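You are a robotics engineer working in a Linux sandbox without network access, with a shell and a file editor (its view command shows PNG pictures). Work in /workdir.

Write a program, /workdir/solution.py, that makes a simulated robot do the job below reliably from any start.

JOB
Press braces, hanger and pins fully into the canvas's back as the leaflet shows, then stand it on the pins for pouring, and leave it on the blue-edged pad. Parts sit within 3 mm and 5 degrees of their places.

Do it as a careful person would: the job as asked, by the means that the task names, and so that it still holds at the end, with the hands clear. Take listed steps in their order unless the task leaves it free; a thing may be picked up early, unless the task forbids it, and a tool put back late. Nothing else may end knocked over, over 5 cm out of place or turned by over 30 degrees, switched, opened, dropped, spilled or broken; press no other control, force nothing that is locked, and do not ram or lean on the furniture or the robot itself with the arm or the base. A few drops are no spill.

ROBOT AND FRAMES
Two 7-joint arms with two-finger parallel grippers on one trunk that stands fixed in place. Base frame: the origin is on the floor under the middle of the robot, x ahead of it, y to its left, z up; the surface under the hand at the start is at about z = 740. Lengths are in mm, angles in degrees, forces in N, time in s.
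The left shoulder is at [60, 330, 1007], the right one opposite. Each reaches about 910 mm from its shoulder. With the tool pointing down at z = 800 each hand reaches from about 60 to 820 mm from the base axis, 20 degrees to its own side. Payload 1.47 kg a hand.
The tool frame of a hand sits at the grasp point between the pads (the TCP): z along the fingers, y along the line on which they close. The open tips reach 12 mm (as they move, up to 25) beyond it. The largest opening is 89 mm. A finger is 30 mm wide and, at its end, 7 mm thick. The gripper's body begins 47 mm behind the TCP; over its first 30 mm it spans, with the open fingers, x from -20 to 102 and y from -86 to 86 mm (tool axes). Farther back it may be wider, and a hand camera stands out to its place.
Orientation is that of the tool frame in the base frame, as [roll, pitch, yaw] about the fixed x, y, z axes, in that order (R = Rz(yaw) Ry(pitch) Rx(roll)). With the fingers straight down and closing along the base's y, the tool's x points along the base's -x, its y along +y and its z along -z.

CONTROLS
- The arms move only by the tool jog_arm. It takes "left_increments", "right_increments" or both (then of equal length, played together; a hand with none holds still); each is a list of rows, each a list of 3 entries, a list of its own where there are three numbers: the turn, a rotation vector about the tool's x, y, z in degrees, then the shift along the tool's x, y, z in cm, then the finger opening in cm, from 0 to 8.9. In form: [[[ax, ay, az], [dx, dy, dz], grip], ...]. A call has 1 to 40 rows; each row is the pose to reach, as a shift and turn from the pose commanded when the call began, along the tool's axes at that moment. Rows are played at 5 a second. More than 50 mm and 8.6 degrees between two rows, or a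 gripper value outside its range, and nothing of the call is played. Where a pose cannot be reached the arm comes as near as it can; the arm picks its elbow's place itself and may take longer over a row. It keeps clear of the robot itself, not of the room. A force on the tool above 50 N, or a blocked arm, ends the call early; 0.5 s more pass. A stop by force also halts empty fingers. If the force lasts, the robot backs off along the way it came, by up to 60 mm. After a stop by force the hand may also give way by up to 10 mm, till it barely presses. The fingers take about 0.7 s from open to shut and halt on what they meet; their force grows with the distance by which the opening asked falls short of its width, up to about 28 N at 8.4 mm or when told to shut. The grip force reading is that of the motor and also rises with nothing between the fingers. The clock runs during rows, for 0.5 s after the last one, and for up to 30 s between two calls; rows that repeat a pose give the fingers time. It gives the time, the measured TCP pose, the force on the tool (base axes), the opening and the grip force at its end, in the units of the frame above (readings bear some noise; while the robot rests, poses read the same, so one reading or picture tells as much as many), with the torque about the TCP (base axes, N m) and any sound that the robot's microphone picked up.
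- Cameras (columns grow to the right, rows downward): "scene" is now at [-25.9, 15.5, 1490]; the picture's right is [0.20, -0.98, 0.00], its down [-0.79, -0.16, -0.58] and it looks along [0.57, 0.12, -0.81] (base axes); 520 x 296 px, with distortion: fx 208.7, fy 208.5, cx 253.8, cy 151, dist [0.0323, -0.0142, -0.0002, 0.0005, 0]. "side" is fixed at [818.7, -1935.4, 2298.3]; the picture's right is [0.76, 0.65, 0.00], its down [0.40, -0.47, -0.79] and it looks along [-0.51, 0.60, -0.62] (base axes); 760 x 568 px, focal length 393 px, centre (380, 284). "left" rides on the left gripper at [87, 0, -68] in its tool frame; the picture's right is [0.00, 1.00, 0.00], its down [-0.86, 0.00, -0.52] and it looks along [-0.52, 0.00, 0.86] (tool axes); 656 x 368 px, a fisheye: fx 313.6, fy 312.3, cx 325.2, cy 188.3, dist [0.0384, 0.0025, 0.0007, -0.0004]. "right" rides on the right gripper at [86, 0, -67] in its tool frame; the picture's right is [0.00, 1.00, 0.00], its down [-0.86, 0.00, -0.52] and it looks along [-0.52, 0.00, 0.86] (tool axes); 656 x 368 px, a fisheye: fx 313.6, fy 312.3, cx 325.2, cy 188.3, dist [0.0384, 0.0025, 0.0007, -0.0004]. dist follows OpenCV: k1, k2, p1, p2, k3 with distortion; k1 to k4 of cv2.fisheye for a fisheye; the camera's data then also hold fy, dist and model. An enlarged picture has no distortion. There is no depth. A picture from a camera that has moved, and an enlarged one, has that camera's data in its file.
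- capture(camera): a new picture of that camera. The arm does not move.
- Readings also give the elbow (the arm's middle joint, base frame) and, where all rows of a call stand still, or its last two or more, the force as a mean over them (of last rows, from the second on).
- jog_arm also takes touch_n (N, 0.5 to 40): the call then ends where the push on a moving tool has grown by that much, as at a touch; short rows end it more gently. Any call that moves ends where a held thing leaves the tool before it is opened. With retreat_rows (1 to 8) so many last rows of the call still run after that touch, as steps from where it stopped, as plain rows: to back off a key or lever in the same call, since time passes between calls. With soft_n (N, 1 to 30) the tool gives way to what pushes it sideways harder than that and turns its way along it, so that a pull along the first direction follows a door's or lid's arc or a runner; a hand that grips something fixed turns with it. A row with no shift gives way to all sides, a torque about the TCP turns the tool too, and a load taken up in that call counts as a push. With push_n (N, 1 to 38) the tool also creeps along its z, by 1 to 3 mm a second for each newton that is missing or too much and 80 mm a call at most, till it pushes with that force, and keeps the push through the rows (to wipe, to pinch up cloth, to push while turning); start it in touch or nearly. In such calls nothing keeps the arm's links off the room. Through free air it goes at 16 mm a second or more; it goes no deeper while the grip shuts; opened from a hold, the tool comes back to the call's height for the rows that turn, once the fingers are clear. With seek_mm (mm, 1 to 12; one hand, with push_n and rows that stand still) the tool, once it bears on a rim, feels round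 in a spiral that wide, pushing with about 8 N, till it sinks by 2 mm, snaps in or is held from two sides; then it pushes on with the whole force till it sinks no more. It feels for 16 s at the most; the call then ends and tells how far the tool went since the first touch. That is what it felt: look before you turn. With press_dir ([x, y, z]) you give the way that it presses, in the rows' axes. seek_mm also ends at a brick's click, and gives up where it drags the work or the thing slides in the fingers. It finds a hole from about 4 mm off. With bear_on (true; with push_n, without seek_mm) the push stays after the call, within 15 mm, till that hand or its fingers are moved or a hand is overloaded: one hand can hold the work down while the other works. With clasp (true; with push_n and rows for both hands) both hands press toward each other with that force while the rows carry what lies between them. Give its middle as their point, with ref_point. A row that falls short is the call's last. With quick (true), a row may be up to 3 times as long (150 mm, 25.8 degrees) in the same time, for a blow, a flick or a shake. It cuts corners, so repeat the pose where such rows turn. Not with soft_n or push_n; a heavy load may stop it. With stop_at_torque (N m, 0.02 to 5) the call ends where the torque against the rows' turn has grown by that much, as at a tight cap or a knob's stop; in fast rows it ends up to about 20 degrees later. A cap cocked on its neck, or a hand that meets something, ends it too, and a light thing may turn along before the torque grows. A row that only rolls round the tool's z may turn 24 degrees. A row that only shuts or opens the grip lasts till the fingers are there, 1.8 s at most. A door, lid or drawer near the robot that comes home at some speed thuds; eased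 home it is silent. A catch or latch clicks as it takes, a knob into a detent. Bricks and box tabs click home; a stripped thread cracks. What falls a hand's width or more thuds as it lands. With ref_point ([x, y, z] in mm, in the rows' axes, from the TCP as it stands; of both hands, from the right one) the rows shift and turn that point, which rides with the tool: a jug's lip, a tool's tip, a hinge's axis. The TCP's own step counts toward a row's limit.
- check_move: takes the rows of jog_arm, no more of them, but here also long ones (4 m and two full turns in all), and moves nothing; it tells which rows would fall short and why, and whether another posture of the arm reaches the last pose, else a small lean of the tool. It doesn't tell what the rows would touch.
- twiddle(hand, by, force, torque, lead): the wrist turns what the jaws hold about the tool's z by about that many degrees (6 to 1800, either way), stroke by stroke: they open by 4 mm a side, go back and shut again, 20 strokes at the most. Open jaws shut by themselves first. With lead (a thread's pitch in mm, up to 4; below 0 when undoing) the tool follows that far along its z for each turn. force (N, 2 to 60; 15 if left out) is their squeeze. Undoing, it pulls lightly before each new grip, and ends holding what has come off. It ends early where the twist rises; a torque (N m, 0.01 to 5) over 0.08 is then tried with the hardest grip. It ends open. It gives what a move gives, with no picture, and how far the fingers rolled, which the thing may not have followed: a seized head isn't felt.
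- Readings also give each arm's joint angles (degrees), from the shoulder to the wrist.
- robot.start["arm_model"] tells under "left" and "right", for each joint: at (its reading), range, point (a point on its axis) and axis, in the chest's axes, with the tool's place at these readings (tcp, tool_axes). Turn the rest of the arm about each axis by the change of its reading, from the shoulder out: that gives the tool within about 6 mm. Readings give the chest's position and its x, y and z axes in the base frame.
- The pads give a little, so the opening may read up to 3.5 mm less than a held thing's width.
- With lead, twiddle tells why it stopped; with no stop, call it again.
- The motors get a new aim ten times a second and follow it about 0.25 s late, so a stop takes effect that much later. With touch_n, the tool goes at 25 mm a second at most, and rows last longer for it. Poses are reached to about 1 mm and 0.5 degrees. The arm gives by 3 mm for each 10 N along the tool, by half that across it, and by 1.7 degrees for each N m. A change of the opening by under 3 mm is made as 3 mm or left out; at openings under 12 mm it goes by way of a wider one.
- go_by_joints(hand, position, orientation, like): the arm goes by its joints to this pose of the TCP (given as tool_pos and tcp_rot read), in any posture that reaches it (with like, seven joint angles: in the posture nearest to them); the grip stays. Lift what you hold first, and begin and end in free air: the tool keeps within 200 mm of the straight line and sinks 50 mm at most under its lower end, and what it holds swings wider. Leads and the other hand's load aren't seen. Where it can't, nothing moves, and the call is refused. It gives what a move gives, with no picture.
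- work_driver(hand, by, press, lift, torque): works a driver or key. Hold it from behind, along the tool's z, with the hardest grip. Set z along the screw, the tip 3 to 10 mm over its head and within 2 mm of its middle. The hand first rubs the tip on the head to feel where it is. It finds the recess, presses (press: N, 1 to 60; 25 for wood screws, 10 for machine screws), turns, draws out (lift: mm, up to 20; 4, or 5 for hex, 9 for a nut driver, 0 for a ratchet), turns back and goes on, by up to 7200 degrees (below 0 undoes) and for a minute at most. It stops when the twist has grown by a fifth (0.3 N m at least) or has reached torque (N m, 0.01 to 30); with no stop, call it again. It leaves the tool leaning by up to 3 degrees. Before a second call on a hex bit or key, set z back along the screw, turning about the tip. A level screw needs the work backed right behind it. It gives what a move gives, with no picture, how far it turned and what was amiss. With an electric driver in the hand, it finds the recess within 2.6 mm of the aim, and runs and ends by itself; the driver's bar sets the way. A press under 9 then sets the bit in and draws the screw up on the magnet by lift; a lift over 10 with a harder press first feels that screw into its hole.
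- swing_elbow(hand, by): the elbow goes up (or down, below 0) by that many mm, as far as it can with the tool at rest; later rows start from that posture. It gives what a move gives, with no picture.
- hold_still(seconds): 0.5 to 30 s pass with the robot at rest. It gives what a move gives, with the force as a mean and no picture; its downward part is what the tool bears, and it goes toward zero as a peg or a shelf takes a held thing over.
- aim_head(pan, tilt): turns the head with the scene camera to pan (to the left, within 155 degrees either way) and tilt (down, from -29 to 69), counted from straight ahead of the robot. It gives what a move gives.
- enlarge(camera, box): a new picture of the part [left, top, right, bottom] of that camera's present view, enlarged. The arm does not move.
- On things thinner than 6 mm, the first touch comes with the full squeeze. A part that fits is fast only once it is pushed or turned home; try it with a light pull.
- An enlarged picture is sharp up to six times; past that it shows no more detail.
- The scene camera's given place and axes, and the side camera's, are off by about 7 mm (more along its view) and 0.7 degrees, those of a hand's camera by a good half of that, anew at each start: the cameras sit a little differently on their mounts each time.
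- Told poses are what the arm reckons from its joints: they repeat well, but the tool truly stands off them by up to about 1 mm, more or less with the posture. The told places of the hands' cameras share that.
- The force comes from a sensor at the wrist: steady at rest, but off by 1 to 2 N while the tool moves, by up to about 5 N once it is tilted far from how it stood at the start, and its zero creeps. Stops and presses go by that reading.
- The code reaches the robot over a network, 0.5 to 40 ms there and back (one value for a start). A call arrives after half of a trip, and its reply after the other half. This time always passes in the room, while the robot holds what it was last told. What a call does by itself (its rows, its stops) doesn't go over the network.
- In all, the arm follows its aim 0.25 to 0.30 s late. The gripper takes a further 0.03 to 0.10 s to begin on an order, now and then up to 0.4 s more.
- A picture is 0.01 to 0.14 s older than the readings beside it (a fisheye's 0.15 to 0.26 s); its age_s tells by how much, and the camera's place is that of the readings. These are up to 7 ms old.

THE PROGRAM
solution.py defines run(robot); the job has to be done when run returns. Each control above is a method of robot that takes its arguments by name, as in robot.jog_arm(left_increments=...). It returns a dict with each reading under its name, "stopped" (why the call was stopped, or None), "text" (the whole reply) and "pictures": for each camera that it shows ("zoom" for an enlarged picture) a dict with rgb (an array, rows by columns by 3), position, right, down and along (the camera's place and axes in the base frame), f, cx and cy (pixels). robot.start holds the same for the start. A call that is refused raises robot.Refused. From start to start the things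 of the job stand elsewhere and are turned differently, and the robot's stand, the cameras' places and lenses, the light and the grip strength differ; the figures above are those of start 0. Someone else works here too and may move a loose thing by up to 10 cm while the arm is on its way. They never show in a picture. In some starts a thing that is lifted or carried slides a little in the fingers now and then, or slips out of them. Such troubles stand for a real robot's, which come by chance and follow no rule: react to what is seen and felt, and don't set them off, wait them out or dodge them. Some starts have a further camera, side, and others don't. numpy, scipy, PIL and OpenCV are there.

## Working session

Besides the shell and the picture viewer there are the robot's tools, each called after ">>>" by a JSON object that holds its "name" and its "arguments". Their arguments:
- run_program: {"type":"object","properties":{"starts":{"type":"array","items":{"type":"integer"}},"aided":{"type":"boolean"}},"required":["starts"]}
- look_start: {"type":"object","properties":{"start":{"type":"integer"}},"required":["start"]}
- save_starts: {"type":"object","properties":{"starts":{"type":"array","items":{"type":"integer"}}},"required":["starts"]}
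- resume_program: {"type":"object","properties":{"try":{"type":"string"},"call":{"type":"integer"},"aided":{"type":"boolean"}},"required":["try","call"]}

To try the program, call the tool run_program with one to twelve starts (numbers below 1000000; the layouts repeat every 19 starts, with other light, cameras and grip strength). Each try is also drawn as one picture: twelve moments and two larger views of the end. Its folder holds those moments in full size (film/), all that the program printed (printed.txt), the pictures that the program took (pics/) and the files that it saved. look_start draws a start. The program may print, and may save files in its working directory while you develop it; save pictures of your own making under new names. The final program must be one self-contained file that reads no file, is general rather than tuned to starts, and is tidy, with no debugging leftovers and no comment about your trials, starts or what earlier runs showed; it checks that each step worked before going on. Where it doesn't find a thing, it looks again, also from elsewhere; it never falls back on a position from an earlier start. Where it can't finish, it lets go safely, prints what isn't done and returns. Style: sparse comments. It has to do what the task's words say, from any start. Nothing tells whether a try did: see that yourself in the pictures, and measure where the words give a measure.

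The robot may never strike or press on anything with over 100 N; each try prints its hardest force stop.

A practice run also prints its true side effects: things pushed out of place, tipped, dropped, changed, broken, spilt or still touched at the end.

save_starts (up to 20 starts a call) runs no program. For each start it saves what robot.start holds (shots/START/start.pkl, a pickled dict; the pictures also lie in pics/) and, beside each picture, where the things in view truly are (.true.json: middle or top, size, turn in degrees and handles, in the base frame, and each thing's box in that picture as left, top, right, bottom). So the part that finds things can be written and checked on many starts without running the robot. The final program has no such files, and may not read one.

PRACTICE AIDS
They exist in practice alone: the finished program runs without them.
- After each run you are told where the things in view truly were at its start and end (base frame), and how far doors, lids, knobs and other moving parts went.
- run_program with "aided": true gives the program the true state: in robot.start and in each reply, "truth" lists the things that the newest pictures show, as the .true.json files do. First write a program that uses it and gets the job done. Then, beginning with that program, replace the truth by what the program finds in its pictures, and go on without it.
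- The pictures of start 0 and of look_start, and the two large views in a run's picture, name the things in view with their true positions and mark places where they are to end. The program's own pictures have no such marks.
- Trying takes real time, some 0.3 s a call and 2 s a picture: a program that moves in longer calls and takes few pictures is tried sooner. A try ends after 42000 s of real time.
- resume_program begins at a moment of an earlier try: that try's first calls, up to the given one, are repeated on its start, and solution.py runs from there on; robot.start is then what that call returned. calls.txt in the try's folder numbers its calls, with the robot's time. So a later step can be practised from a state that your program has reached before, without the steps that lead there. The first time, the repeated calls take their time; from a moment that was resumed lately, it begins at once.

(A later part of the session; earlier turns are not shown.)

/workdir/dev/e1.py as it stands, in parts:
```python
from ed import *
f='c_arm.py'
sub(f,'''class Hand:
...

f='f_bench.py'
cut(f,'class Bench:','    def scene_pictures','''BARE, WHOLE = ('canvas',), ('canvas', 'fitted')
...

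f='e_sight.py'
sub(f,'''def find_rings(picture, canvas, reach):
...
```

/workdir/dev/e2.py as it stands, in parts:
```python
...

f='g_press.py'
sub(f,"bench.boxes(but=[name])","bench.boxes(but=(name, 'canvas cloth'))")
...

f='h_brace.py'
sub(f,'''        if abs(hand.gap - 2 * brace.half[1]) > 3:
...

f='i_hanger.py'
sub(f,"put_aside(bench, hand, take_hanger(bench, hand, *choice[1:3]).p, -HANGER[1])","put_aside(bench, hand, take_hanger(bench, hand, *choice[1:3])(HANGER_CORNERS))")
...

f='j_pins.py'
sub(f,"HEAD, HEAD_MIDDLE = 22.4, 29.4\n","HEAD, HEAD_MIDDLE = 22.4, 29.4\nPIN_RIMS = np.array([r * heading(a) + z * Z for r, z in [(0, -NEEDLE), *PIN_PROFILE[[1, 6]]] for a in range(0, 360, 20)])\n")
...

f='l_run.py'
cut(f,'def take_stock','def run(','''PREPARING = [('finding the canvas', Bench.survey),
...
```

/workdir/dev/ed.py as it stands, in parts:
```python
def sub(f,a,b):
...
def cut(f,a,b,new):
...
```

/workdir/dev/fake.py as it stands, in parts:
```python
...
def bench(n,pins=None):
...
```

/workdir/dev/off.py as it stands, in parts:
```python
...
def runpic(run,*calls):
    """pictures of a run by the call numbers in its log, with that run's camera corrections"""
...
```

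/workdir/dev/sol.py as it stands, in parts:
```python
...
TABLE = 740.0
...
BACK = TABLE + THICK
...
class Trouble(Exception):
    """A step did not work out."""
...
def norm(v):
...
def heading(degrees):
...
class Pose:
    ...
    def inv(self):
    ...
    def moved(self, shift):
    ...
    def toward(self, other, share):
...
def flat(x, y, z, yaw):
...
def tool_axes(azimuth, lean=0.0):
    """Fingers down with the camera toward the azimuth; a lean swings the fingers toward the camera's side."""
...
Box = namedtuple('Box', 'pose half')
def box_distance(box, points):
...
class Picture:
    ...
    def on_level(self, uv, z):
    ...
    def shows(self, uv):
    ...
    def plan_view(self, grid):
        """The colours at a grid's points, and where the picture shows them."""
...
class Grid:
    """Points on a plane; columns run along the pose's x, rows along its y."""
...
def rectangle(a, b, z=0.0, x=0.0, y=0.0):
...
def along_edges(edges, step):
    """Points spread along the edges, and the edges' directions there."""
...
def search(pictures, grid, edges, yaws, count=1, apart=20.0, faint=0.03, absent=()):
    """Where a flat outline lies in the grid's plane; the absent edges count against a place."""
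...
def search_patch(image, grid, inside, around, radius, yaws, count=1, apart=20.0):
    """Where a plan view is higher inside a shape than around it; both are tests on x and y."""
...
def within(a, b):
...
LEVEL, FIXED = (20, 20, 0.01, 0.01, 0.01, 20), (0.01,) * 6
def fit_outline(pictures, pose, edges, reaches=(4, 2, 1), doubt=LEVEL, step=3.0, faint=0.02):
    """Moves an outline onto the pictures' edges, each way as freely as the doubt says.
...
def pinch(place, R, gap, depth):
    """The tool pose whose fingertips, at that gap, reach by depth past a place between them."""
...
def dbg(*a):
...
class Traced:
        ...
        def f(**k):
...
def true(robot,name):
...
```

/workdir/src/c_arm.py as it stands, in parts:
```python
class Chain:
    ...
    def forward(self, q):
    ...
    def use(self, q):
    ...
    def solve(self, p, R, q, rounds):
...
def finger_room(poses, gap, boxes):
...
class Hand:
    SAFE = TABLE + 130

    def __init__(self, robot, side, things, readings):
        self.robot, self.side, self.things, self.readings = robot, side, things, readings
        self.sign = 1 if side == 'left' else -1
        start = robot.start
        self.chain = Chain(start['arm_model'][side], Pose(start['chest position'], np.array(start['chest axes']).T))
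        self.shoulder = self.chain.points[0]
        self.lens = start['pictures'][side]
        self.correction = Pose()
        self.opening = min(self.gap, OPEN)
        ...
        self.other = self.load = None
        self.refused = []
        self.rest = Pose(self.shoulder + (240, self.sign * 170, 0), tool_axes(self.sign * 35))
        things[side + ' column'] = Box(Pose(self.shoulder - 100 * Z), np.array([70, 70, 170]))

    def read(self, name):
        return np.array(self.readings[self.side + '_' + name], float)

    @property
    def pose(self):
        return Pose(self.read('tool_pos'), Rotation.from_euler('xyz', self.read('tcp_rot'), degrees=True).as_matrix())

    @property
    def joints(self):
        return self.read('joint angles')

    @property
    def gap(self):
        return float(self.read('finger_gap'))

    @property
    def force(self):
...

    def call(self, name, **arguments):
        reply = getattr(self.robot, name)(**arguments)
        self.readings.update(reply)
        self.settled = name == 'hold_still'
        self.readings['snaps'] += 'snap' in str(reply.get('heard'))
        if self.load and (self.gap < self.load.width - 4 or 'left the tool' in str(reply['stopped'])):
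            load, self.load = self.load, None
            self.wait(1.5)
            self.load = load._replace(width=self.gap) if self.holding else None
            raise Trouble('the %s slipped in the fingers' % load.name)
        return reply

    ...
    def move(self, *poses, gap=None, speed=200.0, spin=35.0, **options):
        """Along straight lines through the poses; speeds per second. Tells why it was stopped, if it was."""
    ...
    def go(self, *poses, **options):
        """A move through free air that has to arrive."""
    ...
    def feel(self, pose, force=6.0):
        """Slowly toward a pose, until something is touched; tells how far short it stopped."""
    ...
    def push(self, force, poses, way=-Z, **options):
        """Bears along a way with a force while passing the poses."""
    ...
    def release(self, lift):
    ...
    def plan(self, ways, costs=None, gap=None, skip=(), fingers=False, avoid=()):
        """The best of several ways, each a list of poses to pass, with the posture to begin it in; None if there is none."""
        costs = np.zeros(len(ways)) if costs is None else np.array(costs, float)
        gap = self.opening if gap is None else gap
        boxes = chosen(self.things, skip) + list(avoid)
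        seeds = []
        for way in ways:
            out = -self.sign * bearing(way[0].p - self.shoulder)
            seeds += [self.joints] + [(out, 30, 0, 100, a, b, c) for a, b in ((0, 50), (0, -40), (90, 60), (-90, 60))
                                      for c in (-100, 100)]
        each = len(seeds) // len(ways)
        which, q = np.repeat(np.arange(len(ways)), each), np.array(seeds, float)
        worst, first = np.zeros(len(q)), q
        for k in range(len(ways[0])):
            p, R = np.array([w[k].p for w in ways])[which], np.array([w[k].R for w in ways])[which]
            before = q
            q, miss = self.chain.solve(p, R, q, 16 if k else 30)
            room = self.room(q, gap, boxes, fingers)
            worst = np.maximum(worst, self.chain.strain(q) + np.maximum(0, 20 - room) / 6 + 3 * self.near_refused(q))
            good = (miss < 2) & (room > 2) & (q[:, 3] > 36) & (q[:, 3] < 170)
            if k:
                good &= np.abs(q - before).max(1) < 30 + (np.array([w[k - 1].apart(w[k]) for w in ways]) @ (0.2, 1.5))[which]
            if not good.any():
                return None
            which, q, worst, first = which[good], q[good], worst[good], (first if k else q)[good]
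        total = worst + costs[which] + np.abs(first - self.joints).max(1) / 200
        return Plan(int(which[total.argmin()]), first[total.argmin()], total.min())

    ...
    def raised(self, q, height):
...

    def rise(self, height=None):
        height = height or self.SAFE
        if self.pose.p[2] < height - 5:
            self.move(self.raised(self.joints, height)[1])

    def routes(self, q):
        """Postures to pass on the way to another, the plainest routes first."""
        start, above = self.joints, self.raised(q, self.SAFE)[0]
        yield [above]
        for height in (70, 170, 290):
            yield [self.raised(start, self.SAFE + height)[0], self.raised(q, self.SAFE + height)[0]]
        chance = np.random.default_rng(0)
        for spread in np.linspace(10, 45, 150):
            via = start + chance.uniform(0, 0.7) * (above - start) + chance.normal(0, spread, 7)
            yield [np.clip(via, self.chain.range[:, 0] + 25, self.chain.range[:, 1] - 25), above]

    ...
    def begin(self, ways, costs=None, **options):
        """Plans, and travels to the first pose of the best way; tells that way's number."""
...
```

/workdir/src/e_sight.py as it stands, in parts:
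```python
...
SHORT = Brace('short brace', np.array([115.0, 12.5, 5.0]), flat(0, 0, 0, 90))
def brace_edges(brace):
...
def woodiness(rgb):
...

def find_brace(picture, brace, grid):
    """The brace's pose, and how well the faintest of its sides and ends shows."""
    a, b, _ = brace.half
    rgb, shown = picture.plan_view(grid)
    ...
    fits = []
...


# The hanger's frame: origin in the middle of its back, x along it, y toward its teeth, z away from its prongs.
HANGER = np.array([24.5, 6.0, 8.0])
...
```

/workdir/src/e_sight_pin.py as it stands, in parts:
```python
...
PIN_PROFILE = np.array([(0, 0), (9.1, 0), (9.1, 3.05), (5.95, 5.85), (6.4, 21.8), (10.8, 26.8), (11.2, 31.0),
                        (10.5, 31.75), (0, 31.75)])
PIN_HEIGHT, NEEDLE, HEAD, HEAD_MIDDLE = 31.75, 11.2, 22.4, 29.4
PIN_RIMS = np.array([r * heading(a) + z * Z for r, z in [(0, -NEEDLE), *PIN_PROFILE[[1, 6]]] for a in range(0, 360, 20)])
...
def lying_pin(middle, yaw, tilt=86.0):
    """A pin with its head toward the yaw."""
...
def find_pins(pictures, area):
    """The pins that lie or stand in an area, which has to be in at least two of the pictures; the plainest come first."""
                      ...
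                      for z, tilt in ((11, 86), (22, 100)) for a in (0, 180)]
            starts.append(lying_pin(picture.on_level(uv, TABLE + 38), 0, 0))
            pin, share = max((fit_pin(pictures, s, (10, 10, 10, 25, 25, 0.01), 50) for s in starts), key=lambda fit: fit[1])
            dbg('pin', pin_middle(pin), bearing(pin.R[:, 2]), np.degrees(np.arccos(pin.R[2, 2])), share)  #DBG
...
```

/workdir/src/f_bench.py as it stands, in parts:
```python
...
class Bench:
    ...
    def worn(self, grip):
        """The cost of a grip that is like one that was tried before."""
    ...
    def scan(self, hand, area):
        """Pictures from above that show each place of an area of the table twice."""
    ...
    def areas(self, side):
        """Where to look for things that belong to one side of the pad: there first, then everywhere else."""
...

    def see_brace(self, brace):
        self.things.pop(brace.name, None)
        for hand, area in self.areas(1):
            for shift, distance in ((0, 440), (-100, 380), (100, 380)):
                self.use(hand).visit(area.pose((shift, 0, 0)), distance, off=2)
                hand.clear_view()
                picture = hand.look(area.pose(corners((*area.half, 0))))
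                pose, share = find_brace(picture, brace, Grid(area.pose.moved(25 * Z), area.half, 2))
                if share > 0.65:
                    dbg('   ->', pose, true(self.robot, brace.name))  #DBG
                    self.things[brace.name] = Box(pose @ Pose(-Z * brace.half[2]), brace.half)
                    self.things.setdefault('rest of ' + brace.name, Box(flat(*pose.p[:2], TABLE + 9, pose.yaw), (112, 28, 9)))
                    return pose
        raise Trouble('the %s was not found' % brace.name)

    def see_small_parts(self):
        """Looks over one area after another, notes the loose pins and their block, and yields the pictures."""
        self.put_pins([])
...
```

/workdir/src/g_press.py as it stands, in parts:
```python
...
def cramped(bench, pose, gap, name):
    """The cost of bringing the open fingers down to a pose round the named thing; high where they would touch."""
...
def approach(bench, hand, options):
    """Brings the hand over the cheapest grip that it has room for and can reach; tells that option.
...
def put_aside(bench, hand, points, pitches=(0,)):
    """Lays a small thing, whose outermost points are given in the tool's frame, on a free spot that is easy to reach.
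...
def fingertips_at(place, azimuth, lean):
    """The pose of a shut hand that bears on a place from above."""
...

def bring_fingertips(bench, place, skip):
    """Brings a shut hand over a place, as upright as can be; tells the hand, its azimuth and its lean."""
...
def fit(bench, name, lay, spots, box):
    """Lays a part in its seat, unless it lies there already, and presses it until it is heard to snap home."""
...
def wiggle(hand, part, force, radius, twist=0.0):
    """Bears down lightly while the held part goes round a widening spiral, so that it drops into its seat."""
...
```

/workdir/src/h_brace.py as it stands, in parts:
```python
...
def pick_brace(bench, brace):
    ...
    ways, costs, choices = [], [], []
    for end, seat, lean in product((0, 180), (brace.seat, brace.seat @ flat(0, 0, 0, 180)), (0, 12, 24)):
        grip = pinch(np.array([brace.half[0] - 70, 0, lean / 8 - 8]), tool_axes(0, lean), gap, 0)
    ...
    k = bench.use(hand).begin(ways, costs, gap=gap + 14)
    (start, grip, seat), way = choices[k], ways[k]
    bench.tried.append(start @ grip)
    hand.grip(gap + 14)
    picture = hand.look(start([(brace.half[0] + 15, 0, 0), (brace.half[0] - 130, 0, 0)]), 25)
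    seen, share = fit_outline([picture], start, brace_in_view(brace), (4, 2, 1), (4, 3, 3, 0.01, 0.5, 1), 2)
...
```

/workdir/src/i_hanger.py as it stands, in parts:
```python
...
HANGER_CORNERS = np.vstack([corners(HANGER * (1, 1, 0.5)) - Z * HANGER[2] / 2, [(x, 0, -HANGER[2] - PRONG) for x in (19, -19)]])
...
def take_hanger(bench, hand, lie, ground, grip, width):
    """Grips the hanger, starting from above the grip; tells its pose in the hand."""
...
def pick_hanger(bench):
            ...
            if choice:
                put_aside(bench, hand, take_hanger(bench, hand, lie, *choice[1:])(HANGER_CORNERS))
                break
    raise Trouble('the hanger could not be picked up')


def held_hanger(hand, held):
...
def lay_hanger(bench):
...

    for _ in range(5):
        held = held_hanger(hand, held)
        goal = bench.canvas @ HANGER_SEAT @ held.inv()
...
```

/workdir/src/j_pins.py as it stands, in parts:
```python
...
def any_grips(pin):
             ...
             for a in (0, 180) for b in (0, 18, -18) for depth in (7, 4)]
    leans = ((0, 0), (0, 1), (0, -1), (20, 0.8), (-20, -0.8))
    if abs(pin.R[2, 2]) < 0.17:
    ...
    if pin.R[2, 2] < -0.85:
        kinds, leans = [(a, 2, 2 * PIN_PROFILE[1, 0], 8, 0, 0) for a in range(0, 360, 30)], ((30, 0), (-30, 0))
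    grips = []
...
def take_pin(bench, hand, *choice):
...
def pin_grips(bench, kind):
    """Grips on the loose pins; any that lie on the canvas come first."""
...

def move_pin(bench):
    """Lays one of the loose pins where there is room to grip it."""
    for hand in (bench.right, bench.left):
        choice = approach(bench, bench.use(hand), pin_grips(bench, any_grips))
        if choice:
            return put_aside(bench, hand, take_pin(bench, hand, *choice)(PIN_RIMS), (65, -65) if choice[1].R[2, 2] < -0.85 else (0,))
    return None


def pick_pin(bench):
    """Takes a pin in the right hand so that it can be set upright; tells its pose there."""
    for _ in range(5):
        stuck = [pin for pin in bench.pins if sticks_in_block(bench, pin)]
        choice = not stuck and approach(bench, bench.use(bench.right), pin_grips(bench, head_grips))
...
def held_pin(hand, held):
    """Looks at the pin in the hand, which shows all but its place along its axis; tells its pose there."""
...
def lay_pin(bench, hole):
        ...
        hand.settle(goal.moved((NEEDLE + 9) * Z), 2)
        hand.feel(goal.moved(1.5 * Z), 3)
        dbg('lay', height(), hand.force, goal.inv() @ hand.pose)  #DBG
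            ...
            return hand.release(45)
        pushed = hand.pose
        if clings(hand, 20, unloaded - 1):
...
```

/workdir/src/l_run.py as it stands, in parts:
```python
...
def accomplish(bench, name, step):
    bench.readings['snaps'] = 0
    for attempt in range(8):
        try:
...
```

View /workdir/dev/a.png

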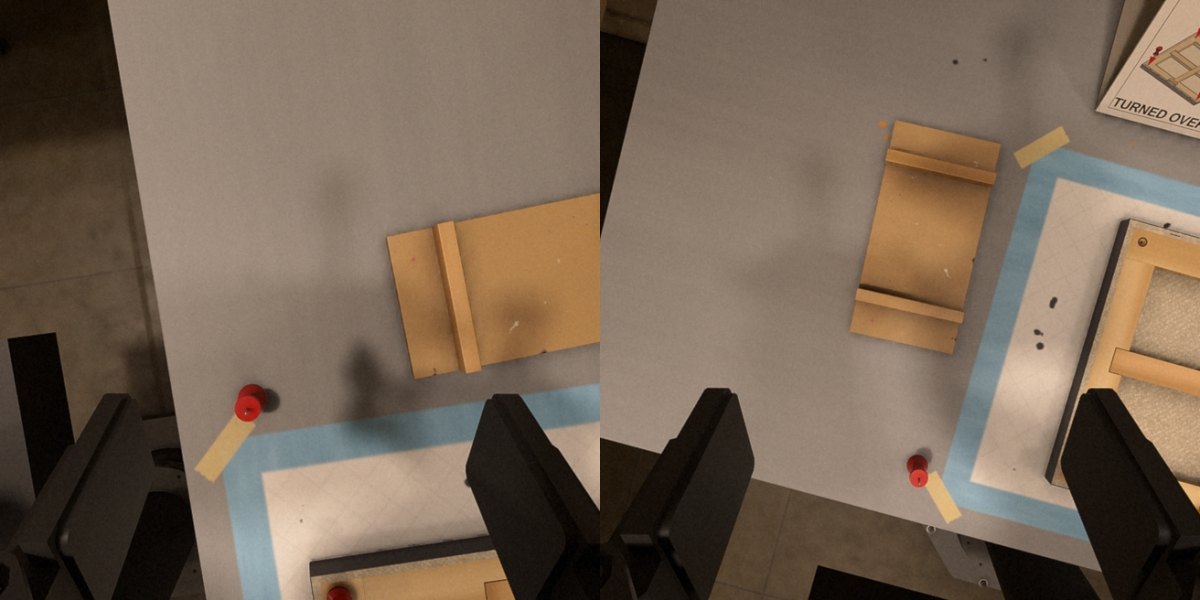

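```bash
cd /workdir; cat > /tmp/e.py <<'E'
from ed import *
# pins
sub('e_sight_pin.py',"            starts.append(lying_pin(picture.on_level(uv, TABLE + 38), 0, 0))\n",
"            starts += [lying_pin(picture.on_level(uv, TABLE + z), 0, tilt) for z, tilt in ((38, 0), (16, 180), (34, 180))]\n")
sub('j_pins.py',"""    leans = ((0, 0), (0, 1),""","""    kinds += [(a + b, 1.5, FLANGE, depth, 5, 2 + abs(b) / 10 + (7 - depth) / 3) for a in (0, 180) for b in (0, 18, -18) for depth in (7, 3)]
    leans = ((0, 0), (0, 1),""")
sub('j_pins.py',"2 * PIN_PROFILE[1, 0], 8, 0, 0)","FLANGE, 8, 0, 0)")
sub('e_sight_pin.py',"PIN_HEIGHT, NEEDLE, HEAD, HEAD_MIDDLE = 31.75, 11.2, 22.4, 29.4","PIN_HEIGHT, NEEDLE, FLANGE, HEAD, HEAD_MIDDLE = 31.75, 11.2, 18.2, 22.4, 29.4")
cut('j_pins.py','def move_pin','def pick_pin','''def move_pin(bench):
    """Lays one of the loose pins where there is room to grip it, or at least draws it out of its corner."""
    options = pin_grips(bench, any_grips)
    for hand in (bench.right, bench.left):
        choice = approach(bench, bench.use(hand), options)
        if choice:
            pitches = (65, -65) if choice[1].R[2, 2] < -0.85 else (0,)
            return put_aside(bench, hand, take_pin(bench, hand, *choice)(PIN_RIMS), pitches)
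    name, pin = options[0][:2]
    return drag_clear(bench, name, [max(pin(PIN_RIMS), key=lambda point: point[2])])


''')
cut('j_pins.py',"        hand.feel(goal.moved(1.5 * Z), 3)","        pushed = hand.pose",'''        hand.feel(goal.moved(-3 * Z), 3)
        touched = height()
        dbg('lay', height(), hand.force, goal.inv() @ hand.pose)  #DBG
        if not 7.2 < touched < 13:
            held = held @ Pose((NEEDLE - touched) * Z)
            hand.go(hand.pose.moved(20 * Z), speed=50)
            continue
        if touched > 10:
            wiggle(hand, bench.canvas(hole), 2, 1.8)
            dbg('wiggled', height(), hand.force)  #DBG
        for force, rows in ((8, 8), (12, 8), (1, 5)):
            hand.push(force, [hand.pose] * rows, soft_n=1)
            dbg('pushed', height(), hand.force, goal.inv() @ hand.pose)  #DBG
        held = held_pin(hand, held)
        pin = hand.pose @ held
        dbg('set', pin.inv()(bench.canvas(hole)), np.degrees(np.arccos(pin.R[2, 2])))  #DBG
        if height() < touched - 2 and pin.R[2, 2] > 0.98 and norm(pin.inv()(bench.canvas(hole))[:2]) < 3:
            return hand.release(45)
''')
sub('j_pins.py',"    for _ in range(5):\n        held = held_pin(hand, held)","    for _ in range(6):\n        held = held_pin(hand, held)")
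# drag
sub('g_press.py','''def bring_fingertips(''','''def drag_clear(bench, name, spots):
    """Draws a thing that the fingers have no room to grip into the open, by bearing lightly on a spot on its top."""
    boxes, thing = bench.boxes(but=(name, 'canvas cloth')), bench.things[name]
    outline = thing.pose(along_edges(rectangle(*thing.half[:2]), 10)[0])
    way = max((28 * heading(a) for a in range(0, 360, 15)),
              key=lambda way: np.minimum(np.min([box_distance(box, outline + way) for box in boxes], 0), 25).mean())
    poses = [(fingertips_at(spot, a, lean), lean / 8) for spot in spots for a in range(0, 360, 30) for lean in (0, 15)]
    costs = [cost + bench.worn(pose) + max(0, 3 - finger_room([pose, pose.moved(way)], 0, boxes).min()) for pose, cost in poses]
    ways = [[pose.moved(45 * Z), pose, pose.moved(way)] for pose, _ in poses]
    hand = min((bench.left, bench.right), key=lambda hand: norm(hand.shoulder - thing.pose.p))
    bench.use(hand).grip(0)
    above, pose, _ = ways[hand.begin(ways, costs, skip=(name,))]
    bench.tried.append(pose)
    dbg('drag', name, pose, way)  #DBG
    hand.go(pose.moved(12 * Z))
    hand.feel(pose.moved(-4 * Z), 2)
    hand.push(2.5, [hand.pose.moved(share * way) for share in np.linspace(0, 1, 15)])
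    hand.go(above.moved(way), speed=80)


def bring_fingertips(''')
sub('i_hanger.py','''                put_aside(bench, hand, take_hanger(bench, hand, lie, *choice[1:])(HANGER_CORNERS))
                break
''','''                put_aside(bench, hand, take_hanger(bench, hand, lie, *choice[1:])(HANGER_CORNERS))
                break
        else:
            drag_clear(bench, 'loose hanger', ground([(x, 0, lie.height) for x in (0, 19, -19)]))
''')
# braces
cut('e_sight.py','def find_brace','# The hanger','''def find_brace(pictures, brace, area):
    """The brace's pose, and how well the faintest of its sides and ends shows."""
    def wood(grid):
        views = [picture.plan_view(grid) for picture in pictures]
        seen = sum(shown for _, shown in views)
        return np.ma.array(sum(woodiness(rgb) * shown for rgb, shown in views) / np.maximum(seen, 1), mask=seen == 0)

    a, b, _ = brace.half
    beyond = [((s * (a + 6), y, 0), (s * (a + 46), y, 0)) for s in (1, -1) for y in (b, -b)]
    yaws, fits = np.arange(0, 180, 1.5), []
    for height in (28, 13):
        grid = Grid(area.pose.moved(height * Z), area.half, 2)
        table = np.ma.median(wood(grid))
        found = search(pictures, grid, brace_edges(brace), yaws, 4, 12, absent=beyond)
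        found += search_patch((wood(grid) - table).filled(0), grid, within(a, b), within(a + 30, b + 8), a + 35, yaws, 3, 12)
        for _, pose in found:
            pose, _ = fit_outline(pictures, pose, brace_edges(brace), (8, 4, 2, 1), (8, 5, 10, 0.01, 3, 3))
            level = [wood(Grid(pose @ Pose((x, 0, 0)), (8, 8), 2)).filled(0).mean() for x in (a - 12, 12 - a, a + 12, -a - 12)]
            wooden = min(level[:2]) > table + 0.1 and min(np.subtract(level[:2], level[2:])) > -0.15
            fits.append((pose, wooden * min(fit_outline(pictures, pose, [e], (1.2,), FIXED, 2)[1] for e in rectangle(a, b))))
    dbg(brace.name, [(round(float(s), 2), p) for p, s in sorted(fits, key=lambda f: -f[1])[:4]])  #DBG
    return max(fits, key=lambda fit: fit[1])


''')
cut('f_bench.py','    def see_brace','    def see_small_parts','''    def see_brace(self, brace):
        """Finds a loose brace: the first plain sight of it, or else the best one of all."""
        self.things.pop(brace.name, None)
        fits = []
        for hand, area in self.areas(1):
            fits.append(find_brace(self.scan(hand, area), brace, area))
            if fits[-1][1] > 0.65:
                break
        pose, share = max(fits, key=lambda fit: fit[1])
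        if share < 0.35:
            raise Trouble('the %s was not found' % brace.name)
        dbg('   ->', pose, true(self.robot, brace.name))  #DBG
        self.things[brace.name] = Box(pose @ Pose(-Z * brace.half[2]), brace.half)
        self.things.setdefault('rest of ' + brace.name, Box(flat(*pose.p[:2], TABLE + 9, pose.yaw), (112, 28, 9)))
        return pose

''')
cut('h_brace.py',"    for end, seat, lean in product","    (start, grip, seat), way",'''    for end, seat, lean, inset in product((0, 180), (brace.seat, brace.seat @ flat(0, 0, 0, 180)), (0, 12, 24), (70, 90)):
        grip = pinch(np.array([brace.half[0] - inset, 0, lean / 4 - 8]), tool_axes(0, lean), gap, 0)
        start, goal = lying @ flat(0, 0, 0, end), bench.canvas @ seat
        high = max(start.p[2], BACK + 12) + 22
        near, over = flat(goal.p[0], start.p[1], high, start.yaw), flat(*goal.p[:2], high, goal.yaw)
        path = [start.moved(45 * Z), start, flat(*start.p[:2], high, start.yaw), near]
        crowding = cramped(bench, start @ grip, gap + 9, brace.name)
        if crowding < 20:
            ways.append([pose @ grip for pose in path + [near.toward(over, k / 5) for k in range(1, 6)] + [goal]])
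            costs.append(lean / 6 + inset / 20 + crowding / 3 + bench.worn(start @ grip) / 2)
            choices.append((start, grip, seat))
    if not ways:
        drag_clear(bench, brace.name, lying([(x, 0, 0) for x in (0, 45, -45)]))
        raise Trouble('there was no room to grip the ' + brace.name)
    k = bench.use(hand).begin(ways, costs, gap=gap + 11)
''')
sub('h_brace.py',"    hand.grip(gap + 14)\n","    hand.grip(gap + 11)\n")
# low routes
sub('c_arm.py',"    SAFE = TABLE + 130\n\n","")
sub('c_arm.py','''    def call(self, name''','''    @property
    def level(self):
        """The height at which the hand travels; things are carried low."""
        return TABLE + (95 if self.load else 130)

    def call(self, name''')
cut('c_arm.py',"    def rise(","        chance = np",'''    def rise(self):
        if self.pose.p[2] < self.level - 5:
            self.move(self.raised(self.joints, self.level)[1])

    def routes(self, q):
        """Postures to pass on the way to another, the plainest routes first."""
        start, (above, goal) = self.joints, self.raised(q, self.level)
        if self.load:
            line, straight = np.linspace(start, above, 6)[1:-1], np.linspace(self.pose.p, goal.p, 6)[1:-1]
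            for height in (0, 25, 50):
                low, miss = self.chain.solve(straight + height * Z, self.chain.forward(line)[1], line, 16)
                if miss.max() < 2 and np.abs(low - line).max() < 45:
                    yield [*low, above]
        yield [above]
        for height in (70, 170, 290):
            yield [self.raised(start, self.level + height)[0], self.raised(q, self.level + height)[0]]
''')
sub('c_arm.py',"np.abs(first - self.joints).max(1) / 200","np.abs(first - self.joints).max(1) / (80 if self.load else 200)")
sub('l_run.py',"range(8)","range(10)")
E
cd dev; ./py /tmp/e.py; cd ..; grep -n "SAFE\|rise(" src/*.py; python3 dev/build.py; cat > /tmp/t.py <<'E'
from off import *
pad=flat(705,70,740,0)
for calls,y,b in (((226,230,234),340,200),((242,246,249),0,250)):
    t=time.time(); print(find_brace(runpic('043_start25',*calls),SHORT,Box(pad@Pose((10,y,0)),(270,b))),time.time()-t)
print(find_pins(runpic('043_start30',999,1003,1007),Box(flat(515,460,740,0),(270,200))))
E
dev/py /tmp/t.py | cut -c1-300
```

```text
src/c_arm.py:252:            self.rise()
src/c_arm.py:352:    def rise(self):
src/c_arm.py:378:            self.rise()
short brace [(0.79, <[641.7 298.8 748.9] [  0.    0.2 172.9]>), (0.79, <[641.7 298.8 748.9] [  0.    0.2 172.9]>), (0.77, <[641.9 298.9 749.5] [  0.    0.3 173. ]>), (0.77, <[641.9 299.  749.6] [  0.    0.3 173. ]>)]
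(<[641.7 298.8 748.9] [  0.    0.2 172.9]>, np.float64(0.7874902916101222)) 4.4847092628479
short brace [(0.79, <[641.6 298.8 749.7] [ -0.   -0.4 173.3]>), (0.79, <[641.6 298.8 749.6] [  0.   -0.4 173.3]>), (0.79, <[641.6 298.8 749.7] [ -0.   -0.4 173.3]>), (0.72, <[642.  298.8 749.6] [ -0.   -0.7 173.5]>)]
(<[641.6 298.8 749.7] [ -0.   -0.4 173.3]>, np.float64(0.7914839432490949)) 3.880821943283081
pin [341.39 388.62 760.69] 18.914744530283865 179.30614390996192 0.8296320557498766
[<[341.2 388.6 776.6] [179.8   0.7 180. ]>]
```

```bash
cd /workdir; wc -l src/*.py; ls runs | tail -20; cat dev/x.sh; cat dev/l.sh
```

```text
   118 src/a_base.py
    59 src/b_picture.py
   454 src/c_arm.py
   151 src/d_outline.py
   185 src/e_sight.py
   131 src/e_sight_pin.py
   232 src/f_bench.py
    95 src/g_canvas.py
   151 src/g_press.py
    92 src/h_brace.py
   181 src/i_hanger.py
   252 src/j_pins.py
   153 src/k_flip.py
    48 src/l_run.py
  2302 total
035_start9
036_start11
037_start11
038_start11
039_start11
040_start11
041_start11
042_start9
043_start19
043_start22
043_start24
043_start25
043_start26
043_start28
043_start30
043_start31
043_start32
043_start35
043_start36
043_start37
#!/bin/bash
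# x.sh statefile expfile
cd /workdir; cat "$@" > dev/exp_tmp.py; python3 dev/build.py dev/exp_tmp.py
#!/bin/bash
# l.sh run-folder : non-move log lines;  l.sh folder pattern : matching move lines
if [ -d /workdir/runs/$1 ]; then d=/workdir/runs/$1; else d=$(ls -d /workdir/runs/$1*); fi
for x in $d; do echo "== $x"; if [ -z "$2" ]; then grep -v '^  #' $x/log.txt | cut -c1-220; else grep -E "$2" $x/log.txt | sed 's/, .press_dir[^}]*//' | cut -c1-260; fi; done
```

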